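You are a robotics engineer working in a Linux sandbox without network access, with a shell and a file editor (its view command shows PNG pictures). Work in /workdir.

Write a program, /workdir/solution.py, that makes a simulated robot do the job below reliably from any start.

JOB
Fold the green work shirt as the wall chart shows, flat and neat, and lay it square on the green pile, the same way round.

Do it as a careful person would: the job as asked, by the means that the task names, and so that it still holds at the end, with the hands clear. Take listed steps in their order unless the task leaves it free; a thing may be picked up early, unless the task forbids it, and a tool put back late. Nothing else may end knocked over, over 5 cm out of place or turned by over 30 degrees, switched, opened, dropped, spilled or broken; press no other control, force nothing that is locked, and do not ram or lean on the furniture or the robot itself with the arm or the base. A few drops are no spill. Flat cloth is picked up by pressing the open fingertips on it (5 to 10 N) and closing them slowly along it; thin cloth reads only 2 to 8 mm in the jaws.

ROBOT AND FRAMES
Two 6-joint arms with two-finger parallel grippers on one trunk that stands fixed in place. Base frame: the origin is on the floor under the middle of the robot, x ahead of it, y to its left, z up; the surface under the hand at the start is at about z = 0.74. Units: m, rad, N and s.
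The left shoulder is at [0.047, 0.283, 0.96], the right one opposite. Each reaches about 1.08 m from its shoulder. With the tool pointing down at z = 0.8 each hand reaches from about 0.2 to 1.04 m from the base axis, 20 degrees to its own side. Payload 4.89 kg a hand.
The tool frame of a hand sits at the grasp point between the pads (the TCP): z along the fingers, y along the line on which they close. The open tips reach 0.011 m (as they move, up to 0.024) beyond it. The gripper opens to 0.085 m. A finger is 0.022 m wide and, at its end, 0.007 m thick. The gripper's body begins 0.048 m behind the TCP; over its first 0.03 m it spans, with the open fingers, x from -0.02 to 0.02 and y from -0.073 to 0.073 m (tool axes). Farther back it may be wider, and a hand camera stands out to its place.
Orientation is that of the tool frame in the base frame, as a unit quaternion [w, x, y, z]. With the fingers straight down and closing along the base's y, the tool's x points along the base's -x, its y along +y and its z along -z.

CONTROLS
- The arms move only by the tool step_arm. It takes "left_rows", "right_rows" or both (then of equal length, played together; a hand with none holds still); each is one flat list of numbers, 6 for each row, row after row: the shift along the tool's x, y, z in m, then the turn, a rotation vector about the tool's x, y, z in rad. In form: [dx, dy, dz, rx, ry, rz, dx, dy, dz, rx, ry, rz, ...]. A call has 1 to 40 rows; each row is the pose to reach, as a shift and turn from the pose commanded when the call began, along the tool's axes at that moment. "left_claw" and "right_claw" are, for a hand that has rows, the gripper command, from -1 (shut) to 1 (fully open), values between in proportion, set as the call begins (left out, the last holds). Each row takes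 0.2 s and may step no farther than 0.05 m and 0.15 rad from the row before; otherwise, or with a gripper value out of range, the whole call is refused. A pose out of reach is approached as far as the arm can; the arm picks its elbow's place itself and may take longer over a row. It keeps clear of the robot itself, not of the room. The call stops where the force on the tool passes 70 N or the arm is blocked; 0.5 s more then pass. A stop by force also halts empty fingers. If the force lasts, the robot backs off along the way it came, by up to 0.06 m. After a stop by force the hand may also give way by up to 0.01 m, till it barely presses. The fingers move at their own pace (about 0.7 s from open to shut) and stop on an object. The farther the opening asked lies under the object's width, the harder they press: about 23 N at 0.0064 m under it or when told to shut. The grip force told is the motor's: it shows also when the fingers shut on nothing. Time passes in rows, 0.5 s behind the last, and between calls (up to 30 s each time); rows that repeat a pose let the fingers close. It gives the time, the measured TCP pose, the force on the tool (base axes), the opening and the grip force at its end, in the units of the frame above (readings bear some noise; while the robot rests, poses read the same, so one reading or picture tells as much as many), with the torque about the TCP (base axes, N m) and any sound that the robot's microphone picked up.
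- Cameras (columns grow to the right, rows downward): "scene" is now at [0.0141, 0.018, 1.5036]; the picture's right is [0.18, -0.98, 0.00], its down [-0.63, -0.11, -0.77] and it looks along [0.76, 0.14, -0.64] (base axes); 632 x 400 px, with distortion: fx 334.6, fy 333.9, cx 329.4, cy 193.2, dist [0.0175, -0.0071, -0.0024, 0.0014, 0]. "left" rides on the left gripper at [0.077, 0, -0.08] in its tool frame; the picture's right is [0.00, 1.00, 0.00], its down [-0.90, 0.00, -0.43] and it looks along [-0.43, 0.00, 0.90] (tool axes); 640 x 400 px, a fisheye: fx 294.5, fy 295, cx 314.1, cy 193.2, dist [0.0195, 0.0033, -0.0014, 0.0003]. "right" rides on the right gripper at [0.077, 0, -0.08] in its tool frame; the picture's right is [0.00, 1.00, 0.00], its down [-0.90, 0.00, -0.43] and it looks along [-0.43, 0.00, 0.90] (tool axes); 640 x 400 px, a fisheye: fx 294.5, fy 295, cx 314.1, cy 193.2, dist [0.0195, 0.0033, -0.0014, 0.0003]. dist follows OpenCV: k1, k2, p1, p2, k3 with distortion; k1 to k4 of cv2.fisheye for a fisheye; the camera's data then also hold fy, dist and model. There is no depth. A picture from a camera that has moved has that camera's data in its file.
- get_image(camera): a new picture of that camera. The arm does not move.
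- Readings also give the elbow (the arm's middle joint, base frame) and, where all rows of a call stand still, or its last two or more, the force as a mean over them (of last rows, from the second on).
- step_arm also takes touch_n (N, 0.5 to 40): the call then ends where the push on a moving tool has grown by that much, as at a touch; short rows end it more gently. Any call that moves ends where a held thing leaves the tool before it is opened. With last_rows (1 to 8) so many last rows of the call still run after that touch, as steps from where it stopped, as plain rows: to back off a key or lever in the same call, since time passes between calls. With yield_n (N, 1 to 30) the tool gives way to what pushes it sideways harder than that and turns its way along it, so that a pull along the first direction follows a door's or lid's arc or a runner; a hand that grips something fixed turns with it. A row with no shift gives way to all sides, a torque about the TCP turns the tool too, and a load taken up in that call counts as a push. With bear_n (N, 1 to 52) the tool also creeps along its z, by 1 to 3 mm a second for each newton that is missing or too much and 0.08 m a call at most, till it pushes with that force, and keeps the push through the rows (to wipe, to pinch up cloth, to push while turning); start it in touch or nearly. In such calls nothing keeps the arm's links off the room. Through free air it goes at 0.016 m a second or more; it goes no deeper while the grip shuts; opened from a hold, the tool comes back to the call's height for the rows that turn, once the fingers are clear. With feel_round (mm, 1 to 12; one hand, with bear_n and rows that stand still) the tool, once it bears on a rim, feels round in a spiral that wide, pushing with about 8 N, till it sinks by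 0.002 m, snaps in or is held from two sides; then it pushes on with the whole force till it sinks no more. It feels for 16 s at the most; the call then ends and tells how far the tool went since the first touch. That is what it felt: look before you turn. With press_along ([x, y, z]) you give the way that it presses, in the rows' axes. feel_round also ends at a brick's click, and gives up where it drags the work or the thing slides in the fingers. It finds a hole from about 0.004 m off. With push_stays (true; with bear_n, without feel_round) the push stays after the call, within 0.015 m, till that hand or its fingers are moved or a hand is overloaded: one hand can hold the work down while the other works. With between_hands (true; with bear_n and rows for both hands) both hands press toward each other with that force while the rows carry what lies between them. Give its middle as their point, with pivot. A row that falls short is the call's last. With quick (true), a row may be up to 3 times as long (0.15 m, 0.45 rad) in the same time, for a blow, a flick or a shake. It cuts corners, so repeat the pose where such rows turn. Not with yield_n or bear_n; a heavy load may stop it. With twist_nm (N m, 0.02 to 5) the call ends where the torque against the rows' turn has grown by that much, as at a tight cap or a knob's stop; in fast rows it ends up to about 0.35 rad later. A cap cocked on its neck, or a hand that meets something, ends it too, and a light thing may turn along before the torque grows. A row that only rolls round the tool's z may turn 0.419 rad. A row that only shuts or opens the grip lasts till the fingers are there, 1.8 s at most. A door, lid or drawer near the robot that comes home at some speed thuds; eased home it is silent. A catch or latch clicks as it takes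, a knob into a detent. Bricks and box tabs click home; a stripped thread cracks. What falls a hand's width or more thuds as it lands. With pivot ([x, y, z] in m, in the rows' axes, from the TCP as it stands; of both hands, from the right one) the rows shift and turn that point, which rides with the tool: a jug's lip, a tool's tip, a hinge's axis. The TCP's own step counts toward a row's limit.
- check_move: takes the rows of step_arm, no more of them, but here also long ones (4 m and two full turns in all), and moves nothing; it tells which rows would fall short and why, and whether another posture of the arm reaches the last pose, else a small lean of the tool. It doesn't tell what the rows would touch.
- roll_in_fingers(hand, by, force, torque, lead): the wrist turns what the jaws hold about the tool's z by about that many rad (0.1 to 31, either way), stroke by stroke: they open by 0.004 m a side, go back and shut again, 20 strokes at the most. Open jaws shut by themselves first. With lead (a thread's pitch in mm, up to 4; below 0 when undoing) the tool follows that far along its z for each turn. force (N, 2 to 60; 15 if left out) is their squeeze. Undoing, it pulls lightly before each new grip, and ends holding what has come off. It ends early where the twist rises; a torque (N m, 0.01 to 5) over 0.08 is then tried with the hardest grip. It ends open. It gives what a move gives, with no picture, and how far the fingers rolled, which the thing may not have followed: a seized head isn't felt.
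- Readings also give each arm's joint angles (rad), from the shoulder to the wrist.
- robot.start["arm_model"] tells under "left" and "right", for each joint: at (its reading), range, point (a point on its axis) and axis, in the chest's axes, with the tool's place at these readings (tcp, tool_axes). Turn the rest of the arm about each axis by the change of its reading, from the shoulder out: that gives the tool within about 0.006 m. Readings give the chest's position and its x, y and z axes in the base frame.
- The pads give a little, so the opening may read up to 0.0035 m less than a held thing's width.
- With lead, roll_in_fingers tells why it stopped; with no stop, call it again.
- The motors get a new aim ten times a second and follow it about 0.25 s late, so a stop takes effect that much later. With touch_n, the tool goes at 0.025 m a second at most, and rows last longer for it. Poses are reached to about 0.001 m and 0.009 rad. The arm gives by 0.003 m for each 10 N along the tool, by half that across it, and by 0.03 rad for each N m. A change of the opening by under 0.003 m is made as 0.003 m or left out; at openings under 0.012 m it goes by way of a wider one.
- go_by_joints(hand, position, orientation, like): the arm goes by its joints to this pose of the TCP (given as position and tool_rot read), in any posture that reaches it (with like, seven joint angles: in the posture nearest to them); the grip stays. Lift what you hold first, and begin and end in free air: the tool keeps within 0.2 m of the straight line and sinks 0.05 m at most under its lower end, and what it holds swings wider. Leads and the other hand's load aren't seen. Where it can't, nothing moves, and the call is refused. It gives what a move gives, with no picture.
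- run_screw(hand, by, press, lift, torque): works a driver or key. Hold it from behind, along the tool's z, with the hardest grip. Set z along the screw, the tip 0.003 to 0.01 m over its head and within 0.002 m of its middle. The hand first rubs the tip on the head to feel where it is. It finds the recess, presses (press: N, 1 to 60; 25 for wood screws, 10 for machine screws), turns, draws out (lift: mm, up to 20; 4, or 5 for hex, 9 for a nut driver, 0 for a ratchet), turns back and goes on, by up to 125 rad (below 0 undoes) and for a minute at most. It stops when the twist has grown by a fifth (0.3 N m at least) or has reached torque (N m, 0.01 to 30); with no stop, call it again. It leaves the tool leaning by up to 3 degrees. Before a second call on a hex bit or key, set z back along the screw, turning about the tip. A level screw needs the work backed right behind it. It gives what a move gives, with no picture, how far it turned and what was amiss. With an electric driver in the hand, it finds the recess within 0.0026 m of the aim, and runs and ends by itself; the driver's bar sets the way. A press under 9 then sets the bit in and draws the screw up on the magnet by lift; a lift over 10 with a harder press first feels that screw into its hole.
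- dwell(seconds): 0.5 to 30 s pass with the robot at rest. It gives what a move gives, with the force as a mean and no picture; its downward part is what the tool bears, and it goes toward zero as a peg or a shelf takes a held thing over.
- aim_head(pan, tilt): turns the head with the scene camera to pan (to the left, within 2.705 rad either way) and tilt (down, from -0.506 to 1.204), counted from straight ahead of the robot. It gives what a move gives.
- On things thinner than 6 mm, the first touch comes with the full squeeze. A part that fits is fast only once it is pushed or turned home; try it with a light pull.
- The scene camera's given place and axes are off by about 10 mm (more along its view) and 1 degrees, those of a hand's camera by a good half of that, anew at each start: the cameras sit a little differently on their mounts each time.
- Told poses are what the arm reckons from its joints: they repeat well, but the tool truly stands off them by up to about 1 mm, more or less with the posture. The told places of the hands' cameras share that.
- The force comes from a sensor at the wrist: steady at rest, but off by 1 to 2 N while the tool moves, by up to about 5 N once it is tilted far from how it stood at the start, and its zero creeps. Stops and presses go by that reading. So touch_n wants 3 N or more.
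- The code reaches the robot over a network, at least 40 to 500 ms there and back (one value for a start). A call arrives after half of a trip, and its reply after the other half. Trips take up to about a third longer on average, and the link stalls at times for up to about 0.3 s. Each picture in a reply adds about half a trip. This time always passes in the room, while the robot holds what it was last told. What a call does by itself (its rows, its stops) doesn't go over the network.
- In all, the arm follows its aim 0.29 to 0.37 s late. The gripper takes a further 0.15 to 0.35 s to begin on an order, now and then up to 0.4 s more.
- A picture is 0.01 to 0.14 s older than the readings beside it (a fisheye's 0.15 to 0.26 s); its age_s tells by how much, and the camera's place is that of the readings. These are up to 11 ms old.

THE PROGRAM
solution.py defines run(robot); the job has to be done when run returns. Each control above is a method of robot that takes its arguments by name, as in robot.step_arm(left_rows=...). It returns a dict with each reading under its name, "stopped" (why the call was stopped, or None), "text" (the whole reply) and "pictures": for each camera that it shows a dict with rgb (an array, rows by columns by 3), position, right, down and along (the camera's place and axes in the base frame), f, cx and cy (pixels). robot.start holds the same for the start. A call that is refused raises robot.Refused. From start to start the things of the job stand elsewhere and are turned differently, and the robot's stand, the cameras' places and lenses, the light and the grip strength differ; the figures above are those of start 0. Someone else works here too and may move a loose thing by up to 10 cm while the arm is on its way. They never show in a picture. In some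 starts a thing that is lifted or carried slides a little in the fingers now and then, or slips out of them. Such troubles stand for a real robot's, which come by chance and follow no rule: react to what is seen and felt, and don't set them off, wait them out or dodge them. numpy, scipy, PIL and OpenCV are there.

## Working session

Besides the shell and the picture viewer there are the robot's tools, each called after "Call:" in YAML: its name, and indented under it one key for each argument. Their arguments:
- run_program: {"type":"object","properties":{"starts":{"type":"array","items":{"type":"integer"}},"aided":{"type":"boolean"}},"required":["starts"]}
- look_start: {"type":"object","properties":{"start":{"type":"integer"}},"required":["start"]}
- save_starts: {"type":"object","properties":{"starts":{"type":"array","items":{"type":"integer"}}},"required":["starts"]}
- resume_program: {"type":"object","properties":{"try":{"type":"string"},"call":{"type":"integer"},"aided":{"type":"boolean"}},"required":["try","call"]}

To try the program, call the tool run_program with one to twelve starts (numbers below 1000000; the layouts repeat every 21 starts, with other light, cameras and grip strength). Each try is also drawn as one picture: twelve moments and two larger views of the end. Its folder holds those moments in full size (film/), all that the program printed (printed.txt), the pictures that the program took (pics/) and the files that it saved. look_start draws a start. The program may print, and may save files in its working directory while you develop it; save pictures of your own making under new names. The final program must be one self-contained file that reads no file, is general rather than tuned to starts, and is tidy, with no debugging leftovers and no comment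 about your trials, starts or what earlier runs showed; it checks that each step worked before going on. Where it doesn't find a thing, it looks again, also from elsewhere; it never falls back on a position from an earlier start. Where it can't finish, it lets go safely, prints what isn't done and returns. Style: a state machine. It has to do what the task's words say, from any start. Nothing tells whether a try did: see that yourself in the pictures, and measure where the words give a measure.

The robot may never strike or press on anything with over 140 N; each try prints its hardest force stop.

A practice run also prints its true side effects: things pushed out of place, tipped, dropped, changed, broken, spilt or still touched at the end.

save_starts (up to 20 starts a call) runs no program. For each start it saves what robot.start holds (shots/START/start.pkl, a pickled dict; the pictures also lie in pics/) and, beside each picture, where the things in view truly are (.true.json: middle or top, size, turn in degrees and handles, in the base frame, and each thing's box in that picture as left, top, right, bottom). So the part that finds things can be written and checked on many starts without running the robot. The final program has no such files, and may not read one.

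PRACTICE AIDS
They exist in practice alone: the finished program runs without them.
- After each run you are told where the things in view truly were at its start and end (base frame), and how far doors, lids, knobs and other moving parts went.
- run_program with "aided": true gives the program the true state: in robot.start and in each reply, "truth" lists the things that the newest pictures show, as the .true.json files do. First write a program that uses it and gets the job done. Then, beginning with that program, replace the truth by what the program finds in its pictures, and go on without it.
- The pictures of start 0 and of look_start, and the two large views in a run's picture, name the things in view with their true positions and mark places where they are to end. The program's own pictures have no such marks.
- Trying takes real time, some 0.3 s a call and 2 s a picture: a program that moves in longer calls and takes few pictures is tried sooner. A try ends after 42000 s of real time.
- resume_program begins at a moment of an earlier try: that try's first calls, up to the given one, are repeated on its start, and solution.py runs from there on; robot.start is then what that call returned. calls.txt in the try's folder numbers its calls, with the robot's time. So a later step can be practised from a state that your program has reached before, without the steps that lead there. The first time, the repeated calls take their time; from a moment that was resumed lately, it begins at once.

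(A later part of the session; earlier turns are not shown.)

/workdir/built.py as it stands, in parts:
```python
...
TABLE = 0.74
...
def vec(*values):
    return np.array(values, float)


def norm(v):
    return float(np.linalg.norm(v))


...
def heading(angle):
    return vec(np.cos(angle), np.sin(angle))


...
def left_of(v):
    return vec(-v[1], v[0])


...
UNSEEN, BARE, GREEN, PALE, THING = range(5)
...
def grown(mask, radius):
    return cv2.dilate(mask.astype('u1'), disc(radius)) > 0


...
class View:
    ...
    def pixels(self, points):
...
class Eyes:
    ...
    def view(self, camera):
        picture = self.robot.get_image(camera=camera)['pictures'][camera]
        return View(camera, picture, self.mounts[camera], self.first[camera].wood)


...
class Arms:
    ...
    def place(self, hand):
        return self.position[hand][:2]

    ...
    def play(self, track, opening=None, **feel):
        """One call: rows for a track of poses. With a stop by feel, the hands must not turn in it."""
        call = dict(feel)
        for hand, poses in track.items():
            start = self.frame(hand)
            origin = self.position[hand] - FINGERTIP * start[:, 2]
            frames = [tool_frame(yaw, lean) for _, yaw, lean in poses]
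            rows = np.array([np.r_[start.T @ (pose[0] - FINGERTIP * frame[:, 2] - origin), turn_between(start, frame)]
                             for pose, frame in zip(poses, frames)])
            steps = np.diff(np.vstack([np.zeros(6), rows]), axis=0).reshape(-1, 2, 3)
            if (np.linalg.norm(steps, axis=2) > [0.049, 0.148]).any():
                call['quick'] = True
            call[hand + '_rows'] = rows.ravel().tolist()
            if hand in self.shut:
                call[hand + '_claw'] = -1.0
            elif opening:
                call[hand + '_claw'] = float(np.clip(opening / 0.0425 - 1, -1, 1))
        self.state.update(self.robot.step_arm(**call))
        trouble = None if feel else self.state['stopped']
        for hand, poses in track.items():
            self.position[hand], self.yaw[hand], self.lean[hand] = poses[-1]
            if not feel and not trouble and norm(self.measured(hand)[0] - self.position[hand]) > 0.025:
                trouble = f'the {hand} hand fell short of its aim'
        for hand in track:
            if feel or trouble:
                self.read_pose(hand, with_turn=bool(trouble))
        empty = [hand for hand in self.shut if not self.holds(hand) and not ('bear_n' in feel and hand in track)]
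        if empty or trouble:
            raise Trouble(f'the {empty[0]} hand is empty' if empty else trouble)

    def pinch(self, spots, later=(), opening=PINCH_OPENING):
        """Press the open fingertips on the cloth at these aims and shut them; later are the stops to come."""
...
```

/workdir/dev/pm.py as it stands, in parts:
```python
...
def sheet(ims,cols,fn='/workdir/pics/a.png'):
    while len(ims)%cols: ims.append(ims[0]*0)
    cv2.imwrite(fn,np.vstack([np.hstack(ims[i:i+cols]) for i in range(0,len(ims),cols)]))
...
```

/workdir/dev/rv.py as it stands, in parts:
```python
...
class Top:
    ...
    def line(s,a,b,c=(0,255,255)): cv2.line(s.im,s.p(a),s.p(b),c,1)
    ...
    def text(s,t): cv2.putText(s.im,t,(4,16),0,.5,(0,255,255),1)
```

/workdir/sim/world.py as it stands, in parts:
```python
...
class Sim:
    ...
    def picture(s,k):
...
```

```bash
cd /workdir && cat src/s2_vision.py
```

```text
# ---------------------------------------------------------------- seeing

CELL = 0.0025
UNSEEN, BARE, GREEN, PALE, THING = range(5)
CLOTH_HEIGHT = 0.005


def cells(low, high, cell=CELL):
    """A grid of places on the table; the first index runs along x."""
    ranges = (np.arange(a, b, cell, dtype='f4') for a, b in zip(low, high))
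    return np.stack(np.meshgrid(*ranges, indexing='ij'), -1)


def disc(radius):
    return cv2.getStructuringElement(cv2.MORPH_ELLIPSE, (2 * radius + 1, 2 * radius + 1))


def opened(mask, radius):
    return cv2.morphologyEx(mask.astype('u1'), cv2.MORPH_OPEN, disc(radius)) > 0


def closed(mask, radius):
    return cv2.morphologyEx(mask.astype('u1'), cv2.MORPH_CLOSE, disc(radius)) > 0


def grown(mask, radius):
    return cv2.dilate(mask.astype('u1'), disc(radius)) > 0


def blobs(mask, least):
    """The connected parts of a mask that have at least so many cells, the largest first."""
    _, labels, stats, _ = cv2.connectedComponentsWithStats(mask.astype('u1'))
    sizes = stats[1:, cv2.CC_STAT_AREA]
    return [labels == 1 + i for i in np.argsort(-sizes) if sizes[i] >= least]


def border(mask):
    """The cells along the outer border of a mask's largest part, in order."""
    contours, _ = cv2.findContours(mask.astype('u1'), cv2.RETR_EXTERNAL, cv2.CHAIN_APPROX_NONE)
    return max(contours, key=cv2.contourArea)[:, 0]


def filled(mask):
    return cv2.fillPoly(np.zeros(mask.shape, 'u1'), [border(mask)], 1) > 0


class Box:
    """A rectangle on the table: its middle, the way its length points, its size, and any print on it."""

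    def __init__(self, middle, angle, length, width, gear=None):
        self.middle, self.angle, self.length, self.width = np.asarray(middle, float), angle, length, width
        self.gear = gear
        self.along = heading(angle)
        self.across = left_of(self.along)

    def at(self, along, across):
        return self.middle + along * self.along + across * self.across

    def local(self, points):
        return (points - self.middle) @ np.array([self.along, self.across]).T

    def covers(self, points, margin=0.0):
        local = abs(self.local(points))
        return (local[..., 0] < self.length / 2 + margin) & (local[..., 1] < self.width / 2 + margin)

    def corners(self):
        return np.array([self.at(a * self.length / 2, b * self.width / 2) for a in (-1, 1) for b in (-1, 1)])


class View:
    """A picture whose pixels are sorted into bare wood, green cloth and pale print."""

    def __init__(self, camera, picture, mount, wood=None):
        self.camera, self.picture = camera, picture
        self.remount(mount)
        red, green, blue = cv2.split(np.log(cv2.GaussianBlur(picture['rgb'], (0, 0), 0.8).astype('f4') + 2))
        self.light, tint = green, np.dstack([red - green, green - blue, green])
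        if wood is None:
            samples = self.sample(tint, cells((0.5, -0.4), (0.9, 0.2), 0.01), 0.0).reshape(-1, 3)
            wood = np.median(samples[(samples[:, 0] > 0) & (samples[:, 2] > 4)], axis=0)
        self.wood = wood
        redder, yellower, lighter = cv2.split(tint - wood.astype('f4'))
        by_fingers = np.arange(len(green))[:, None] > picture['cy'] + 20
        self.kinds = np.select([(redder < -0.26) & (yellower > -0.25) & (green > 2.5),
                                (abs(redder - 0.035) < 0.105) & (abs(yellower - 0.03) < 0.25) & (lighter > -0.75),
                                (redder < -0.07) & (yellower > -0.42) & (lighter > -0.35),
                                by_fingers & (lighter < -0.5)],
                               [GREEN, BARE, PALE, UNSEEN], THING).astype('u1')
        self.kinds[(self.kinds == PALE) & grown(opened(self.kinds == BARE, 1), 2)] = THING

    def pose(self, mount):
        """The camera's place and axes, given by how much it is shifted and turned on its mount."""
        axes = np.array([self.picture[name] for name in ('right', 'down', 'along')])
        return self.picture['position'] + mount[:3] @ axes, turn(mount[3:]) @ axes

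    def remount(self, mount):
        self.place, self.axes = self.pose(mount)

    def pixels(self, points):
        lens, k = self.picture, np.asarray(self.picture['dist'], 'f4')
        x, y, z = np.moveaxis((points - self.place.astype('f4')) @ self.axes.T.astype('f4'), -1, 0)
        if lens['model'] == 'fisheye':
            r = np.sqrt(x * x + y * y) + 1e-9
            angle = np.arctan2(r, z)
            t, seen = angle * angle, angle < 1.05
            scale = angle * (1 + t * (k[0] + t * (k[1] + t * (k[2] + t * k[3])))) / r
            u, v = x * scale, y * scale
        else:
            x, y = x / np.maximum(z, 1e-3), y / np.maximum(z, 1e-3)
            t = x * x + y * y
            scale, seen = 1 + t * (k[0] + t * (k[1] + t * k[4])), (z > 0) & (t < 2.2)
            u = x * scale + 2 * k[2] * x * y + k[3] * (t + 2 * x * x)
            v = y * scale + 2 * k[3] * x * y + k[2] * (t + 2 * y * y)
        return (np.where(seen, u * lens['f'] + lens['cx'], -9).astype('f4'),
                np.where(seen, v * lens['fy'] + lens['cy'], -9).astype('f4'))

    def sample(self, image, grid, height):
        """What an image of this view shows at a grid's places, at a height over the table."""
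        u, v = self.pixels(np.dstack([grid, np.full(grid.shape[:2], TABLE + height, 'f4')]))
        return cv2.remap(image, u, v, cv2.INTER_NEAREST if image.dtype == np.uint8 else cv2.INTER_LINEAR)

    def lifted(self, points, height, to):
        """Where the lines of sight to points at one height pass another height."""
        over = self.place[2] - TABLE
        return self.place[:2] + (points - self.place[:2]) * ((over - to) / (over - height))

    def plan(self, grid, height):
        return self.sample(self.kinds, grid, height)


class Eyes:
    """Takes views, with what is known about each camera's mount and colour cast."""

    def __init__(self, robot):
        self.robot = robot
        self.mounts = {camera: np.zeros(6) for camera in robot.start['pictures']}
        self.first = {camera: View(camera, picture, self.mounts[camera])
                      for camera, picture in robot.start['pictures'].items()}

    def view(self, camera):
        picture = self.robot.get_image(camera=camera)['pictures'][camera]
        return View(camera, picture, self.mounts[camera], self.first[camera].wood)


def grain(view, grid):
    """The wood's grain as a view shows it, and where it shows any."""
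    steep = np.linalg.norm(grid - view.place[:2], axis=2) < 1.25 * (view.place[2] - TABLE)
    valid = (~grown(~closed(view.plan(grid, 0.0) == BARE, 1), 4) & steep).astype('f4')
    light = view.sample(view.light, grid, 0.0) * valid

    def mean(sigma):
        return cv2.GaussianBlur(light, (0, 0), sigma) / (cv2.GaussianBlur(valid, (0, 0), sigma) + 1e-6)
    return np.clip(mean(1.0) - mean(5.0), -0.03, 0.03) * valid, valid


def grain_matches(first, second, reach, half=24):
    """Patches of grain that two views share: (cell, shift in cells, weight matrix) for each."""
    (a, a_valid), (b, b_valid) = first, second
    shared = cv2.blur(a_valid * b_valid, (2 * half, 2 * half))
    rim = half + reach
    for i, j in itertools.product(range(rim, a.shape[0] - rim, 28), range(rim, a.shape[1] - rim, 28)):
        if shared[i, j] < 0.85:
            continue
        score = cv2.matchTemplate(b[i - rim:i + rim, j - rim:j + rim], a[i - half:i + half, j - half:j + half],
                                  cv2.TM_CCOEFF_NORMED)
        p, q = np.unravel_index(score.argmax(), score.shape)
        if score[p, q] < 0.45 or min(p, q) < 1 or max(p, q) > 2 * reach - 1:
            continue
        s = score[p - 1:p + 2, q - 1:q + 2].astype(float)
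        mixed = (s[0, 2] + s[2, 0] - s[0, 0] - s[2, 2]) / 4
        bend = np.array([[2 * s[1, 1] - s[0, 1] - s[2, 1], mixed], [mixed, 2 * s[1, 1] - s[1, 0] - s[1, 2]]])
        if np.linalg.eigvalsh(bend)[0] > 0.003:
            offset = np.linalg.solve(bend, [(s[2, 1] - s[0, 1]) / 2, (s[1, 2] - s[1, 0]) / 2])
            yield (i, j), vec(p, q) - reach + offset, np.linalg.cholesky(bend / (1.1 - s[1, 1])).T


def calibrate(views, mounts):
    """Find how the hand cameras really sit, so that all views agree about the wood's grain."""
    grid = cells((0.15, -0.9), (1.25, 0.65))
    spread = np.tile(np.repeat([0.004, 0.007], 3), 2)
    for reach in (9, 4):
        grains = [grain(view, grid) for view in views]
        matches = [(m, n, grid[cell], grid[cell] + shift * CELL, weight)
                   for m, n in itertools.combinations(range(len(views)), 2)
                   for cell, shift, weight in grain_matches(grains[m], grains[n], reach)]
        if len(matches) < 10:
            return False
        m, n, here, there, weights = (np.array(column) for column in zip(*matches))
        rays = [np.array([views[v].axes @ (above(p, 0.0) - views[v].place) for v, p in zip(which, points)])
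                for which, points in ((m, here), (n, there))]

        def misfit(guess):
            trial = dict(zip(HANDS, (guess * spread).reshape(2, 6)))
            places, axes = (np.array(column) for column in zip(*(v.pose(trial[v.camera]) for v in views)))
            hits = []
            for which, ray in zip((m, n), rays):
                way = np.einsum('ni,nij->nj', ray, axes[which])
                hits.append(places[which, :2] + way[:, :2] * (TABLE - places[which, 2:]) / way[:, 2:])
            return np.r_[np.einsum('nij,nj->ni', weights, (hits[0] - hits[1]) / CELL).ravel() * 2, guess * 0.5]
        guess = np.concatenate([mounts[hand] for hand in HANDS]) / spread
        for loss in ('soft_l1', 'cauchy'):
            guess = least_squares(misfit, guess, loss=loss, max_nfev=25).x
        mounts.update(zip(HANDS, (guess * spread).reshape(2, 6)))
        for view in views:
            view.remount(mounts[view.camera])
    return True


def find_room(views, room):
    """Fill in the table's edges from where bare wood is seen."""
    grid = cells((0.05, -1.3), (1.45, 0.9), 0.005)
    bare = blobs(opened(np.any([view.plan(grid, 0.0) == BARE for view in views], axis=0), 1), 4000)
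    if not bare:
        return False
    x, y = grid[:, 0, 0], grid[0, :, 1]
    rows, columns = x[bare[0].sum(1) > 50], y[bare[0].sum(0) > 12]
    room.front, room.back, room.wall = float(rows[0]), float(rows[-1]) - 0.01, float(columns[0]) + 0.02
    return True


def find_clutter(views, room):
    """Fill in where the other things on the table begin, left of the pile."""
    grid = cells((room.front + 0.025, room.right + 0.3), (room.front + 0.66, room.right + 1.1), 0.005)
    plans = np.array([view.plan(grid, 0.003) for view in views])
    bare = opened((plans == BARE).any(0), 1)
    cloth = grown(opened((plans == GREEN).any(0) & ~bare, 2), 6)
    things = blobs(opened(((plans >= PALE).sum(0) >= 2) & ~bare & ~cloth, 1), 10)
    points = np.vstack([grid[thing] for thing in things] + [grid[-1, -1]])
    room.left = float(points[:, 1].min())
    room.tall = max(float(points[points[:, 0] > room.front + 0.42, 1].min()) - 0.02, room.left)


class Print:
    """The gear on a shirt's chest: its middle, its height, and its turn (to within a tooth) if it lies whole."""

    TEETH, AREA = 12, 0.0085

    def __init__(self, middle, height, spin):
        self.middle, self.height, self.spin = middle, height, spin

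    def angle_near(self, angle):
        return angle + wrap(self.spin - angle, 2 * np.pi / self.TEETH)


def prints_in(view, grid, height, allowed):
    """Pale patches amid green in one view: (merit, middle, gear phase or None) for each."""
    plan = view.plan(grid, height)
    found = []
    for patch in blobs(closed(opened(plan == PALE, 1), 3), 40)[:8]:
        shape = filled(patch)
        middle, area = grid[shape].mean(0), shape.sum() * CELL ** 2
        amid = (plan[grown(shape, 5) & ~grown(shape, 2)] == GREEN).mean()
        if area < 1.6 * Print.AREA and amid > 0.3 and allowed(middle):
            spokes = grid[grown(shape, 2) & (plan == PALE)] - middle
            phase = np.exp(1j * Print.TEETH * np.arctan2(spokes[:, 1], spokes[:, 0])).mean()
            whole = amid > 0.9 and area > 0.65 * Print.AREA and abs(phase) > 0.03
            found.append((area * amid ** 2 * (1 + 3 * whole), middle, phase if whole else None))
    return found


def find_print(views, grid, height, allowed=lambda middle: True):
    """The best print on a grid, located by all the views that show it; None if there is none."""
    seen = [(max(found, key=lambda f: f[0]), view) for view in views
            for found in [prints_in(view, grid, height, allowed)] if found]
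    if not seen:
        return None
    (top, anchor, phase), _ = max(seen, key=lambda s: s[0][0])
    seen = [(f, view) for f, view in seen if f[0] > 0.3 * top and norm(f[1] - anchor) < 0.1]
    weights = np.array([f[0] / top for f, _ in seen])[:, None]

    def sightings(at):
        return np.array([view.lifted(f[1], height, at) for f, view in seen])

    def middle(at):
        return (weights * sightings(at)).sum(0) / weights.sum()
    doubt = 0.012 if phase is None else 0.002
    at = min(np.arange(0.004, 0.15, 0.002),
             key=lambda h: (weights * (sightings(h) - middle(h)) ** 2).sum() / doubt ** 2 + ((h - height) / 0.02) ** 2)
    spin = None if phase is None else np.angle(sum(f[2] for f, _ in seen if f[2] is not None)) / Print.TEETH
    return Print(middle(at), float(at), spin)


def footprint(views, grid, height):
    """Where a flat green thing of this height stands: no view sees wood at its foot or at its top."""
    plans = np.array([view.plan(grid, at) for view in views for at in (0.004, height - 0.004)])
    return opened((plans == GREEN).any(0) & ~(plans == BARE).any(0), 2)


def find_pile(views, grid):
    """The pile's top shirt as a box whose length points to the collar, with its print; None if unseen."""
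    gear = find_print(views, grid, 0.04)
    if gear is None or gear.spin is None:
        return None
    grid = cells(gear.middle - 0.3, gear.middle + 0.3)
    stands = footprint(views, grid, gear.height) | (np.linalg.norm(grid - gear.middle, axis=2) < 0.09)

    def fit(angle):
        inside = Box(gear.middle, angle, 0.28, FOLDED_WIDTH - 0.015).covers(grid)
        beside = Box(gear.middle, angle, 0.28, FOLDED_WIDTH + 0.06).covers(grid) & ~inside
        return stands[inside].sum() - stands[beside].sum()
    angles = np.arange(-0.7, 0.7, 0.02)
    angle = float(angles[cv2.GaussianBlur(np.array([fit(a) for a in angles], float), (0, 0), 2).argmax()])
    box = Box(gear.middle, angle, 0.5, 0.2)
    near, far = np.percentile(box.local(grid[stands & box.covers(grid)])[:, 0], [0.5, 99.8])
    pile = Box(box.at((near + far) / 2, 0.0), angle, far - near, FOLDED_WIDTH, gear)
    return pile if abs(pile.length - FOLDED_LENGTH) < 0.05 else None


class Shape:
    """The shirt's outline on the table, merged from several views, without what the pile covers or hides."""

    def __init__(self, views, room):
        pile, grid = room.pile, cells((room.front - 0.02, room.wall), (room.back, room.left + 0.25))
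        plans = np.array([view.plan(grid, CLOTH_HEIGHT) for view in views])
        bare, on_pile = (plans == BARE).any(0), pile.covers(grid, 0.025)
        for plan, view in zip(plans, views):
            plan[on_pile | pile.covers(view.lifted(grid, CLOTH_HEIGHT, pile.gear.height), 0.015)] = UNSEEN
        green = opened((plans == GREEN).any(0) & ~bare, 1)
        pale = (plans == PALE).any(0) & ~bare & grown(green, 12) & (grid[..., 1] < room.left - 0.01)
        parts = blobs(opened(closed(green | pale, 2) & ~bare, 1), 1500)
        if not parts:
            raise Unlike('the shirt is not in sight')
        mask = filled(max(parts, key=lambda part: (part & green).sum()))
        columns, rows = border(mask).T
        self.views, self.grid, self.mask, self.points = views, grid, mask, grid[mask].astype(float)
        self.outline, self.free = grid[rows, columns].astype(float), grown(bare, 4)[rows, columns]
        self.middle, self.area = self.points.mean(0), len(self.points) * CELL ** 2

    def covers(self, point):
        i, j = np.round((point - self.grid[0, 0]) / CELL).astype(int)
        return 0 <= i < self.mask.shape[0] and 0 <= j < self.mask.shape[1] and bool(self.mask[i, j])

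    def find_print(self, height):
        grid = cells(self.points.min(0) - 0.08, self.points.max(0) + 0.08)
        return find_print(self.views, grid, height,
                          lambda middle: np.linalg.norm(self.points - middle, axis=1).min() < 0.02)

    def tip(self, score, reach=0.05):
        """The free outline point where a score is highest, and the way into the cloth from there."""
        values = np.where(self.free, score(self.outline), -np.inf)
        if not np.isfinite(values.max()):
            raise Unlike('no free edge of the shirt is in sight')
        best = self.outline[values.argmax()]
        point = self.outline[(values > values.max() - 0.003) & (np.linalg.norm(self.outline - best, axis=1) < 0.03)].mean(0)
        return point, unit(self.points[np.linalg.norm(self.points - point, axis=1) < reach].mean(0) - point)

    def profile(self, origin, along, outward, low, high):
        """How far the cloth reaches outward from a line, centimetre by centimetre along it."""
        t, r = (self.outline - origin) @ along, (self.outline - origin) @ outward
        rows = []
        for at in np.arange(low, high, 0.01):
            near = np.flatnonzero(abs(t - at) < 0.005)
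            if len(near) and self.free[near[r[near].argmax()]]:
                rows.append((at, r[near].max() + CELL / 2))
        return np.array(rows).reshape(-1, 2)

    def edge(self, origin, along, outward, low, high):
        """The straight line that fits such a profile: (its point abreast of the origin, its direction)."""
        t, r = self.profile(origin, along, outward, low, high).T
        if len(t) < 6:
            raise Unlike('an edge of the shirt is not in sight')
        i, j = np.triu_indices(len(t), len(t) // 3)
        slope = np.median((r[j] - r[i]) / (t[j] - t[i]))
        return origin + outward * np.median(r - slope * t), unit(along + slope * outward)
```

```bash
cd /workdir && cat dev/rv.py dev/pm.py dev/lg.py dev/ov.py; python dev/ov.py 007; ls runs/007_start0
```

```text
"""Helpers to look at a real run with the program's own vision."""
import sys,re,ast,glob,json; sys.path.insert(0,'/workdir/dev')
from util import load,save
from pm import files,sheet
exec(open('/workdir/built.py').read())
class Run:
    def __init__(s,run):
        s.run=run; s.F=files(run); d=f'/workdir/runs/{run}'; s.M={c:np.zeros(6) for c in('left','right','scene')}
        s.first={c:View(c,load(f'{d}/pics/000_{c}'),s.M[c]) for c in s.M}
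        s.T={}; s.pinch={}; s.state={}; s.cam={}; n=0; s.piles=[]; s.pos={}
        for l in open(d+'/log.txt'):
            m=re.match(r'#(\d+) (\S+)',l)
            if m:
                n=int(m[1]); s.state[n]=m[2]
                if n-1 in s.T: s.T[n]=s.T[n-1]
            if l.startswith('     T'):
                t=ast.literal_eval(l[7:])
                if 'own_corners' in t: s.T[n]=t
                else: s.piles.append(t)
            if l.startswith('     pinch'): s.pinch[n+1]=ast.literal_eval(l[11:])
        V=[s.first[h] for h in HANDS]+[s.view(k) for k in sorted(s.F)[:4]]
        calibrate(V,s.M); r=s.room=Room(); find_room(V,r); r.pile=find_pile(V,cells((r.front,r.wall),(r.back,.3))); r.right=float(r.pile.corners()[:,1].max()); find_clutter(V,r); s.V=V
    def view(s,n):
        c=s.F[n][:-4].split('_')[-1]; return View(c,load(s.F[n][:-4]),s.M[c],s.first[c].wood)
    def pics(s,state): return [n for n in sorted(s.F) if s.state[n]==state]
class Top:
    """Top view (x up, y left) of one picture around a place."""
    def __init__(s,v,mid,half,h=.004,px=400,gain=1.):
        s.mid,s.half,s.px=vec(*mid[:2]),half,px; s.k=px/(2*half); t=(px/2-np.arange(px))/s.k
        g=np.stack(np.meshgrid(s.mid[0]+t,s.mid[1]+t,indexing='ij'),-1).astype('f4'); u,w=v.pixels(np.dstack([g,np.full((px,px),TABLE+h,'f4')]))
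        s.im=np.ascontiguousarray(np.clip(cv2.remap(v.picture['rgb'],u,w,cv2.INTER_CUBIC)*gain,0,255).astype('u1')[...,::-1])
    def p(s,q): return (int(round(s.px/2-(q[1]-s.mid[1])*s.k)),int(round(s.px/2-(q[0]-s.mid[0])*s.k)))
    def dot(s,q,c=(0,0,255),r=3): cv2.circle(s.im,s.p(q),r,c,-1)
    def line(s,a,b,c=(0,255,255)): cv2.line(s.im,s.p(a),s.p(b),c,1)
    def grip(s,pos,yaw,op=.045):
        for g in(-1,1): m=vec(*pos[:2])+g*left_of(heading(yaw))*op/2; s.line(m-.011*heading(yaw),m+.011*heading(yaw))
    def text(s,t): cv2.putText(s.im,t,(4,16),0,.5,(0,255,255),1)
"""pm.py cols width run:n,n,n run:n ... -> pics/a.png ; n = my call number. Hand pictures are turned upright."""
import sys,re,glob,cv2,numpy as np
def files(run):
    ns=[int(m[1]) for l in open(f'/workdir/runs/{run}/log.txt') for m in [re.match(r'#(\d+) \S+ get_image',l)] if m]
    fs=sorted(f for f in glob.glob(f'/workdir/runs/{run}/pics/*.png') if '/000_' not in f)
    return dict(zip(ns,fs))
def sheet(ims,cols,fn='/workdir/pics/a.png'):
    while len(ims)%cols: ims.append(ims[0]*0)
    cv2.imwrite(fn,np.vstack([np.hstack(ims[i:i+cols]) for i in range(0,len(ims),cols)]))
if __name__=='__main__':
    cols,w=int(sys.argv[1]),int(sys.argv[2]); ims=[]
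    for a in sys.argv[3:]:
        run,ns=a.split(':'); F=files(run)
        for n in ns.split(','):
            im=cv2.imread(F[int(n)])
            if 'scene' not in F[int(n)]: im=im[::-1,::-1]
            im=cv2.resize(im,(w,w*400//632),interpolation=cv2.INTER_AREA if w<632 else cv2.INTER_CUBIC); cv2.putText(im,run.split('start')[1]+':'+n,(4,16),0,.55,(0,255,255),2); ims.append(im)
    sheet(ims,cols)
"""lg.py run [from] [to]: condensed log"""
import sys,re,ast
f=open(f'/workdir/runs/{sys.argv[1]}/log.txt').read().split('\n'); lo,hi=(int(a) for a in (sys.argv[2:]+['0','999'][len(sys.argv)-2:])); n=0; out=''
for l in f:
    m=re.match(r'#(\d+) (\S+) (\S+) rows=(\d+) (\{.*\}) t=(\S+) wall=(\d+) stopped=(.*)',l)
    if m: n=int(m[1])
    if not lo<=n<=hi: continue
    if m:
        k=ast.literal_eval(m[5])
        if m[3]=='get_image': out+=f" [{n}{k['camera'][0]}]"
        else: out+=f"\n#{n} {m[6]}s r{m[4]} "+' '.join(a for a in k if a in('bear_n','touch_n'))+('' if m[8]=='None' else ' STOP '+m[8][:50])
    elif l.startswith('     T'):
        t=ast.literal_eval(l[7:])
        if 'own_corners' in t and 'T' in __import__('os').environ.get('T',''): out+='\n      T top %.3f open %.2f own %s neck %s'%(t['top_z'],t['lies_open'],str(t['own_corners']).replace(' ','').replace('0.','.'),str(t['neck']).replace(' ',''))
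    elif l.startswith('     left') or l.startswith('     right'): out+=' |'+l.strip().replace('left','L').replace('right','R').replace(', ',',').replace('0.','.')
    elif l.strip(): out+='\n'+l.strip()[:200]
print(out)
"""ov.py batch: one line per state"""
import sys,re,glob,ast
for d in sorted(glob.glob(f'/workdir/runs/{sys.argv[1]}_*'),key=lambda s:int(s.split('start')[1])):
    out=d.split('/')[-1]; bear=False; shut=False; wall=0
    for l in open(d+'/log.txt'):
        m=re.match(r'#(\d+) (\S+) (\S+) rows=(\d+) (\{.*\}) t=(\S+) wall=(\d+) stopped=(.*)',l)
        if m:
            k=ast.literal_eval(m[5]); wall=m[7]; shut='bear_n' in k and -1.0 in (k.get('left_claw'),k.get('right_claw')); n=m[1]
            if m[8]!='None' and 'touch_n' not in k: out+=f' STOP#{n}'
        elif l.startswith('variant'): out+=' '+' '.join(str(v) for v in (ast.literal_eval(l[8:].strip()) or {}).values())+'\n   '
        elif l.startswith('====='): a=l.split(); out+=f" |{a[1].replace('take_','t_').replace('fold_','f_')[:9]}@{float(a[2]):.0f}"
        elif l.startswith(('     left','     right')) and shut: out+=' w%.1f'%(float(l.split()[-1])*1000)
        elif l.startswith('     stretch'): out+=' s'+l.split()[1][1:5]
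        elif l.startswith('UNLIKE'): out+=' U'
        elif l.startswith('     hanging 2'): out+=' h'+l.split()[-1][1:-1]
    print(out,'wall',wall)
007_start0 lean edge 0.3 (0.015, 0.008, -0.1, 0.036)
    |survey@0 |t_heap@6 w4.0 w6.4 |lay_half_@26 s.627 |t_second_@40 w2.8 |hang_by_h@53 s.453 |t_shoulde@71 w4.4 |lay_face_@84 s.656 |f_second_@102 U w3.2 w4.8 |f_hem_up@131 w4.4 w4.0 |turn_over@159 U w5.6 w2.4 |square_up@189 wall 7718
007_start1 lean edge 0.9 (0.015, 0.008, -0.1, 0.036)
    |survey@0 |t_heap@5 w3.5 w4.8 |lay_half_@18 s.615 |t_second_@31 w2.9 |hang_by_h@44 s.434 |t_shoulde@57 w4.5 |lay_face_@70 s.643 |f_second_@86 U w2.6 w7.7 |f_hem_up@108 w4.5 w3.5 |turn_over@127 U w6.4 w1.9 |square_up@151 w35.5 |square_up@172 U wall 6870
007_start3 twist edge 0.9 (0.015, 0.008, -0.1, 0.036)
    |survey@0 |t_heap@6 w3.6 w6.0 |lay_half_@19 s.616 |t_second_@31 w4.0 |hang_by_h@46 s.447 |t_shoulde@61 w5.2 |lay_face_@76 s.653 |f_second_@92 U w3.6 w3.6 |f_hem_up@116 w2.9 w4.8 |turn_over@138 U w7.5 w2.0 |square_up@166 STOP#96 wall 7229
007_start4 lean lean 0.9 (0.013, 0.002, -0.1, 0.045)
    |survey@0 |t_heap@6 w3.8 w8.4 |lay_half_@18 s.611 |t_second_@31 w2.8 |hang_by_h@45 s.442 |t_shoulde@59 w3.8 |lay_face_@70 s.664 |f_second_@88 U w2.4 w4.6 |f_hem_up@111 w3.5 w5.9 |turn_over@132 w5.3 w4.6 |square_up@158 w3.8 |square_up@184 w9.1 |square_up@206 wall 7784
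007_start5 lean lean 0.9 (0.016, 0.003, -0.15, 0.04) tail
    |survey@0 |t_heap@5 w4.3 w6.7 |lay_half_@16 |t_tail@16 h.785 |pinch_tai@32 w4.8 |lay_diago@40 s.793 |t_collar@54 w6.0 |lay_half_@68 s.555 |t_second_@78 w5.3 |hang_by_h@92 s.477 |t_shoulde@107 w4.3 |lay_face_@120 s.644 |f_second_@140 U w4.3 w3.6 |f_hem_up@163 w3.6 w2.9 |turn_over@182 U w2.4 w4.0 |square_up@205 wall 8569
007_start8 edge corner 0.3 (0.016, 0.003, -0.15, 0.04)
    |survey@0 |t_heap@6 w4.0 w7.2 |lay_half_@19 s.598 |t_second_@32 w5.2 |hang_by_h@47 s.421 |t_shoulde@62 w4.0 |lay_face_@72 s.651 |f_second_@90 U w5.6 w3.6 |f_hem_up@116 w3.2 w3.6 |turn_over@138 |t_any@144 |t_any@145 w6.8 |t_tail@160 h.415 |pinch_tai@174 w10.4 wall 8572
007_start12 twist lean 0.3 (0.016, 0.003, -0.15, 0.04)
    |survey@0 |t_heap@6 w3.6 w7.6 |lay_half_@18 s.596 |t_second_@30 w4.0 |hang_by_h@45 s.435 |t_shoulde@61 w5.2 |lay_face_@76 s.653 |f_second_@94 U w4.4 w4.4 |f_hem_up@120 w4.0 w2.4 |turn_over@145 U w4.8 w3.2 |square_up@174 w5.2 |square_up@204 wall 7578
007_start13 twist edge 0.3 (0.015, 0.008, -0.1, 0.036) swap
    |survey@0 |t_heap@5 w3.5 w7.5 |lay_half_@20 s.630 |t_second_@32 w2.7 |hang_by_h@46 s.444 |swap_hand@52 |t_hem@60 w2.5 w4.7 |hang_by_h@72 s.420 |swap_hand@78 |hand_over@85 |t_any@98 w3.5 |t_tail@112 h.675 |pinch_tai@123 w6.0 |lay_diago@131 s.738 |t_collar@145 w3.5 |lay_half_@155 s.538 |t_second_@165 w2.5 |hang_by_h@176 s.399 U wall 8328
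007_start17 lean corner 0.9 (0.013, 0.002, -0.1, 0.045)
    |survey@0 |t_heap@5 w4.4 w9.2 |lay_half_@16 s.616 |t_second_@29 w4.0 |hang_by_h@42 s.445 |t_shoulde@55 w4.0 |lay_face_@64 s.662 |f_second_@79 U w3.2 w6.0 |f_hem_up@99 w3.2 w3.6 |turn_over@119 U w4.0 w4.4 |square_up@141 STOP#87 |t_packet@144 w5.2 |t_tail@157 h.79 |pinch_tai@169 w3.6 |lay_diago@180 s.693 |t_collar@193 wall 7697
007_start18 edge edge 0.9 (0.016, 0.003, -0.15, 0.04)
    |survey@0 |t_heap@7 w4.4 w7.3 |lay_half_@24 s.601 |t_second_@36 w2.4 |hang_by_h@52 s.462 |t_shoulde@70 w3.5 |lay_face_@81 s.656 |f_second_@99 U w5.9 w4.4 |f_hem_up@127 w3.5 w4.4 |turn_over@155 U w5.3 w2.0 |square_up@184 w16.1 STOP#98 wall 8027
007_start19 edge lean 0.9 (0.013, 0.002, -0.1, 0.045)
    |survey@0 |t_heap@6 w3.5 w7.9 |lay_half_@19 s.594 |t_second_@30 w4.0 |hang_by_h@41 s.395 U |hand_over@46 |t_any@58 w3.5 |t_tail@70 h.775 |pinch_tai@83 w3.5 |lay_diago@91 s.732 |t_collar@104 w3.5 |lay_half_@116 s.575 |t_second_@128 w5.5 |hang_by_h@137 s.518 U |hand_over@145 |t_any@157 w3.5 |t_tail@169 h.61 |pinch_tai@182 w4.0 wall 9171
007_start20 twist corner 0.3 (0.013, 0.002, -0.1, 0.045)
    |survey@0 |t_heap@5 w6.0 w7.6 |lay_half_@20 s.608 |t_second_@31 w2.4 |hang_by_h@42 s.443 |t_shoulde@56 w4.8 |lay_face_@69 s.655 |f_second_@84 U w4.8 w4.0 |f_hem_up@106 w4.8 w2.8 |turn_over@128 U w6.8 w5.6 |square_up@152 w4.0 |square_up@171 U wall 7290
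calls.txt
film
film.png
log.txt
pics
printed.txt
solution.py
```

```bash
cd /workdir && python dev/lg.py 007_start0 38 90 | cut -c1-200; python dev/pm.py 3 632 007_start0:43,47,48,49,51,52
```

```text
 [38s]
#39 93.0s r5 touch_n STOP stopped in row 5 (right hand): the force on the to |L [.7168,.4221,1.4169] F [.8,-2.0,-.6] w .0036 |R [.7198,-.2355,1.3073] F [-.2,2.7,.1] w .004
stretch 0.6566
#40 95.8s r3  |L [.8997,.3921,1.3737] F [.5,-.2,.1] w .0036 |R [.9024,-.2532,1.2884] F [.3,1.3,.2] w .004 [41s]
#42 101.9s r21  |L [.4827,.3919,.783] F [-.6,-.6,-.8] w .0036 |R [.3968,-.2516,.7848] F [.2,.8,-.1] w .004 [43s]
===== fold_second_side 101.9 [44l] [45r]
#46 109.9s r20  |L [.6146,.2201,1.1842] F [-.3,.2,-.3] w .0452 |R [.6144,-.1185,1.1822] F [.1,.2,-.8] w .0452 [47l] [48r] [49s]
#50 115.0s r4  |L [.6162,.25,1.0031] F [.0,.7,.0] w .0452 |R [.6152,-.149,1.0035] F [-.3,.5,.1] w .0452 [51l] [52r]
UNLIKE the shirt does not lie face down with one side in
pinch {'left': ([0.683, 0.375, 0.743], -2.18), 'right': ([0.864, -0.12, 0.743], 3.02)}
#53 119.6s r9  |L [.6877,.3829,.7642] F [1.4,-.3,6.5] w .0452 |R [.8662,-.1194,.7644] F [-.7,.4,1.1] w .0452
#54 120.9s r1 bear_n |L [.6876,.383,.7642] F [1.5,.1,6.7] w .0456 |R [.8662,-.1193,.764] F [-1.0,.0,4.3] w .0456
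#55 127.1s r1 bear_n |L [.6882,.3838,.7664] F [.6,2.7,6.3] w .0032 |R [.8662,-.1191,.7662] F [-1.1,1.5,6.6] w .0048
#56 130.7s r12  |L [.6839,.3737,.7758] F [.9,1.2,1.1] w .002 |R [.4923,-.1102,.7749] F [1.5,.5,1.6] w .0044 [57s]
===== fold_hem_up 130.7 [58l] [59r]
#60 137.7s r15  |L [.5218,.2161,1.1815] F [-.1,.4,-.5] w .0448 |R [.5219,-.1217,1.1796] F [.0,.0,-.5] w .0444 [61l] [62r] [63s]
#64 141.9s r4  |L [.525,.248,1.0027] F [.2,.3,-.1] w .0448 |R [.5252,-.1514,1.0023] F [-.4,.4,-.1] w .0444 [65l] [66r]
pinch {'left': ([0.685, 0.374, 0.745], -2.39), 'right': ([0.415, 0.369, 0.745], -0.82)}
#67 146.6s r9  |L [.6864,.3756,.7662] F [-.1,.1,.5] w .0448 |R [.4165,.3669,.7673] F [-.9,.6,3.5] w .0448
#68 147.9s r1 bear_n |L [.6865,.3754,.7649] F [-.8,.9,3.0] w .0452 |R [.4168,.3672,.767] F [-1.8,.1,4.5] w .0448
#69 154.1s r1 bear_n |L [.6864,.3748,.7668] F [1.3,.1,6.6] w .0044 |R [.4171,.3672,.7685] F [-.9,-1.0,6.5] w .004
#70 158.7s r17  |L [.6671,-.1741,.7953] F [-.8,.1,-.3] w .004 |R [.3978,-.1542,.7939] F [-.2,1.0,1.2] w .004 [71s]
===== turn_over 158.7 [72l] [73r]
#74 165.6s r14  |L [.521,.0177,1.1803] F [.0,.6,-.2] w .0448 |R [.598,-.3874,1.1793] F [-.6,.8,-.2] w .0448 [75l] [76r] [77s]
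#78 170.1s r6  |L [.5215,.0402,1.0028] F [.0,.4,.1] w .0448 |R [.5213,-.241,1.0035] F [-.6,.2,-.1] w .0448 [79l] [80r]
UNLIKE the packet is not of the right width
pinch {'left': ([0.378, 0.065, 0.75], 0.07), 'right': ([0.663, 0.084, 0.75], -3.08)}
#81 174.9s r9  |L [.3776,.0645,.7724] F [.0,1.1,2.8] w .0452 |R [.663,.0848,.7716] F [-.4,.1,3.0] w .0452
#82 176.3s r1 bear_n |L [.3774,.0644,.7718] F [.0,.8,3.7] w .0452 |R [.6632,.0846,.7712] F [-.8,-.3,4.0] w .0452
#83 178.5s r1 bear_n |L [.3779,.0639,.7731] F [-1.3,-1.6,6.3] w .0056 |R [.6633,.0853,.772] F [-.8,1.9,5.3] w .0024
#84 184.1s r22  |L [.8436,-.2784,1.1575] F [3.6,1.5,.0] w .0044 |R [.8445,-.5701,1.1691] F [.5,1.1,-1.6] w .002 [85s]
#86 189.0s r15  |L [.4969,-.2767,.8291] F [1.4,.8,.8] w .004 |R [.4859,-.5592,.8277] F [.4,.6,-1.1] w .002 [87s]
===== square_up 189.0
room {'front': 0.345, 'back': 1.135, 'wall': -0.625, 'left': 0.434, 'right': -0.266, 'tall': 0.564} ([0.664, -0.429], np.float32(-0.03947535), np.float64(0.33804813914297316))
```

View /workdir/pics/a.png

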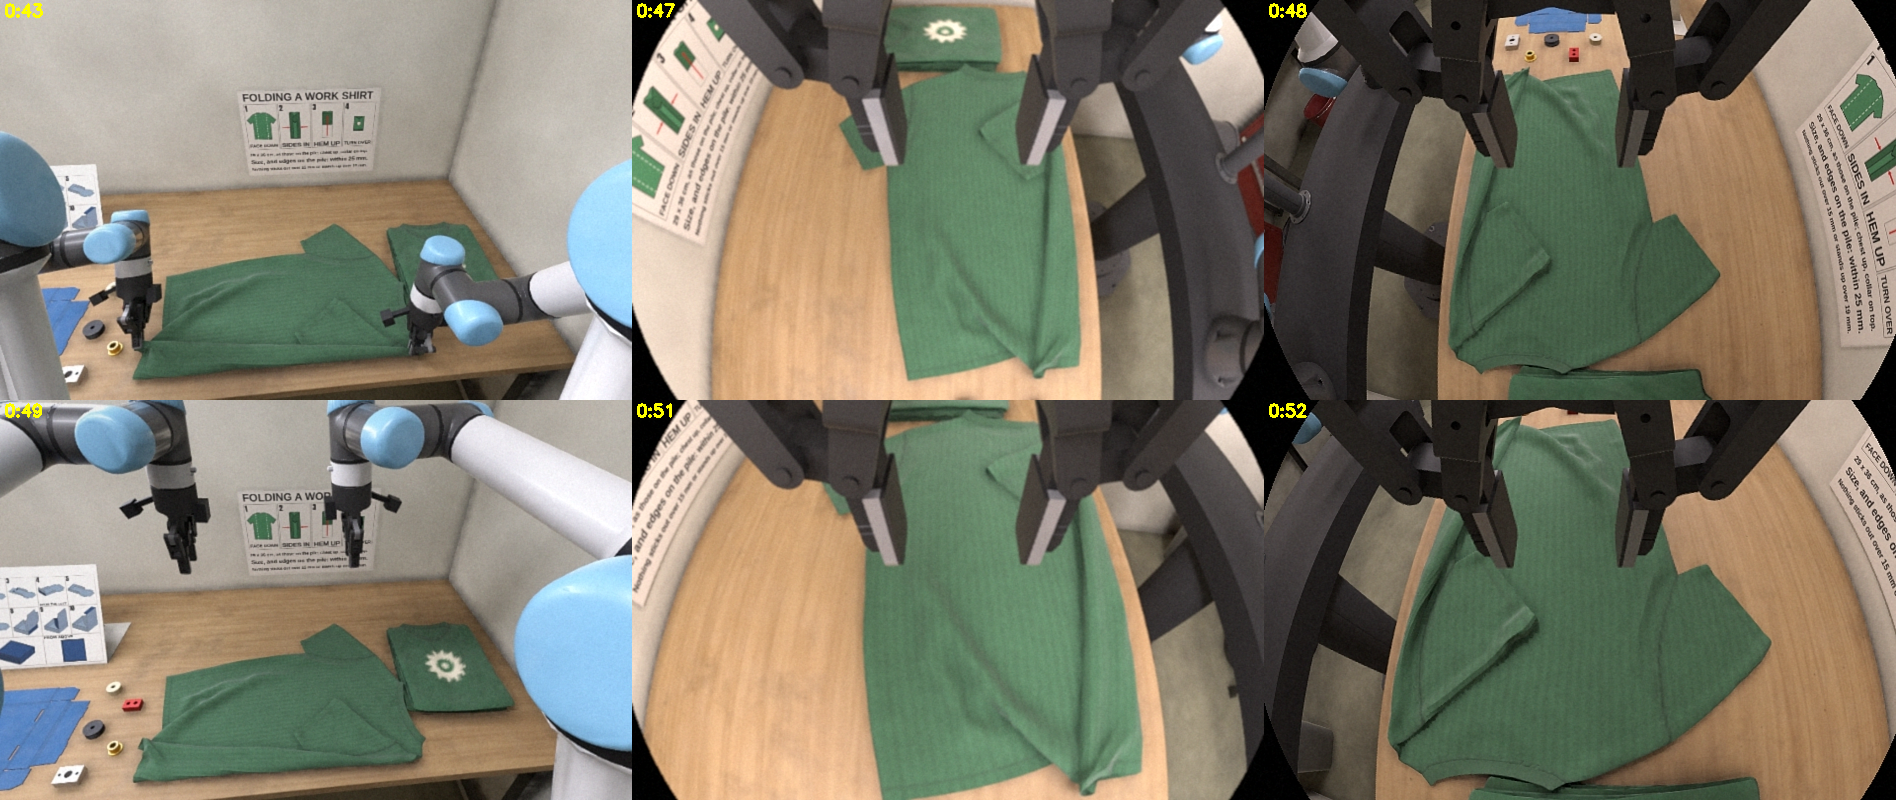

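```bash
cd /workdir/dev && cat > stage.py <<'EOF'
"""stage.py batch state [starts] -> pics/a.png: merged top views at the look of a state, with truth."""
import sys,pickle,os; from rv import *
def get(run):
    return Run(run)
def merged(R,ns,mid,hx,hy,k=700,h=.005,gain=1.):
    px,py=int(2*hx*k),int(2*hy*k)
    g=np.stack(np.meshgrid(mid[0]+(px/2-np.arange(px))/k,mid[1]+(py/2-np.arange(py))/k,indexing='ij'),-1).astype('f4')
    best=np.full((px,py),-9.);out=np.zeros((px,py,3),'u1')
    for n in ns:
        v=R.view(n); u,w=v.pixels(np.dstack([g,np.full((px,py),TABLE+h,'f4')]))
        wood=np.exp(v.wood[2]); im=np.clip(cv2.remap(v.picture['rgb'],u,w,cv2.INTER_CUBIC)*(gain*175/wood),0,255).astype('u1')[...,::-1]
        d=np.linalg.norm(np.dstack([g-v.place[:2],np.full((px,py),v.place[2]-TABLE)]),axis=2)
        fing=cv2.remap(grown((v.kinds==UNSEEN)|(v.kinds==THING)&(np.arange(400)[:,None]>215),3).astype('u1'),u,w,cv2.INTER_NEAREST)
        sc=np.where((u>2)&(u<637)&(w>2)&(w<397),-d-2*fing,-8)
        m=sc>best; out[m]=im[m]; best[m]=sc[m]
    class T: pass
    t=T(); t.im=np.ascontiguousarray(out); t.p=lambda q:(int(round(py/2-(q[1]-mid[1])*k)),int(round(px/2-(q[0]-mid[0])*k)))
    t.dot=lambda q,c=(0,0,255),r=2:cv2.circle(t.im,t.p(q),r,c,-1)
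    t.line=lambda a,b,c=(0,255,255):cv2.line(t.im,t.p(a),t.p(b),c,1)
    t.text=lambda s,y=16:cv2.putText(t.im,s,(4,y),0,.5,(0,255,255),1)
    def grip(pos,yaw,op=.045):
        for s in(-1,1): m=vec(*pos[:2])+s*left_of(heading(yaw))*op/2; t.line(m-.011*heading(yaw),m+.011*heading(yaw))
    t.grip=grip
    return t
def looks(R,state,which=0):
    """hand pictures of the which-th visit to a state, taken after the hands were raised"""
    ns=[n for n in sorted(R.state) if R.state[n]==state]; visits=[]
    log=open(f'/workdir/runs/{R.run}/log.txt').read().split('\n'); cur=None; out=[]; n=0; moved=False
    for l in log:
        if l.startswith('====='):
            cur=[] if l.split()[1]==state else None; moved=False
            if cur is not None: out.append(cur)
        m=re.match(r'#(\d+) \S+ (\S+) rows=\d+ (\{.*\})',l)
        if m and cur is not None:
            if m[2]=='step_arm': moved=True
            elif moved and 'scene' not in m[3]: cur.append(int(m[1]))
    return out[which] if len(out)>which else []
if __name__=='__main__':
    b,state=sys.argv[1:3]; starts=sys.argv[3].split(',') if len(sys.argv)>3 and sys.argv[3]!='all' else sorted((d.split('start')[1] for d in glob.glob(f'/workdir/runs/{b}_*')),key=int)
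    o=dict(k=700,cols=3,hx=.3,hy=.4,h=.005,which=0); o.update(eval(sys.argv[4]) if len(sys.argv)>4 else {})
    ims=[]
    for s in starts:
        R=Run(f'{b}_start{s}'); ns=looks(R,state,o['which'])
        if not ns: continue
        T=R.T[ns[-1]]; P=np.array(T['own_corners']+[T['neck']])[:,:2]; mid=(P.min(0)+P.max(0))/2
        if state=='square_up': mid=R.room.pile.middle
        t=merged(R,ns,mid,o['hx'],o['hy'],o['k'],o['h'])
        for q in P: t.dot(q)
        for n,p in R.pinch.items():
            if R.state.get(n)==state and n>ns[0] and n<ns[-1]+3:
                for pos,yaw in p.values(): t.grip(pos,yaw)
        t.text(f"{s} top {T['top_z']-.74:.3f}"); ims.append(t.im)
        print(s,ns,'own',np.round(np.array(T['own_corners'])-[0,0,.74],3).tolist(),'neck',T['neck'])
    sheet(ims,o['cols'])
EOF
python stage.py 007 fold_second_side all "dict(k=720,hx=.3,hy=.4,cols=3)"
```

```text
0 [47, 48, 51, 52] own [[0.475, 0.398, 0.011], [0.685, 0.392, 0.002], [0.87, -0.143, 0.002], [0.551, -0.108, 0.014]] neck [0.512, -0.272, 0.755]
1 [45, 46, 49, 50] own [[0.511, 0.049, 0.008], [0.725, 0.051, 0.002], [0.892, -0.466, 0.001], [0.603, -0.462, 0.006]] neck [0.572, -0.615, 0.749]
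3 [44, 45, 48, 49] own [[0.438, 0.351, 0.009], [0.668, 0.336, 0.002], [0.832, -0.202, 0.002], [0.532, -0.153, 0.011]] neck [0.476, -0.316, 0.781]
4 [47, 48, 51, 52] own [[0.447, 0.396, 0.009], [0.66, 0.389, 0.002], [0.829, -0.147, 0.004], [0.512, -0.101, 0.006]] neck [0.476, -0.268, 0.781]
5 [67, 68, 71, 72] own [[0.445, 0.341, 0.014], [0.638, 0.318, 0.002], [0.841, -0.201, 0.002], [0.525, -0.151, 0.009]] neck [0.483, -0.314, 0.781]
8 [45, 46, 49, 50] own [[0.457, 0.347, 0.005], [0.669, 0.342, 0.002], [0.82, -0.199, 0.004], [0.513, -0.151, 0.008]] neck [0.467, -0.31, 0.783]
12 [44, 45, 48, 49] own [[0.446, 0.151, 0.013], [0.656, 0.15, 0.002], [0.842, -0.375, 0.001], [0.527, -0.351, 0.01]] neck [0.492, -0.504, 0.785]
17 [45, 46, 49, 50] own [[0.458, 0.336, 0.012], [0.665, 0.328, 0.002], [0.806, -0.191, 0.001], [0.525, -0.166, 0.005]] neck [0.481, -0.333, 0.755]
18 [44, 45, 48, 49] own [[0.469, 0.389, 0.002], [0.705, 0.381, 0.002], [0.872, -0.151, 0.002], [0.541, -0.114, 0.012]] neck [0.524, -0.274, 0.781]
20 [44, 45, 48, 49] own [[0.458, 0.292, 0.013], [0.651, 0.288, 0.002], [0.847, -0.243, 0.004], [0.509, -0.213, 0.006]] neck [0.493, -0.378, 0.753]
```

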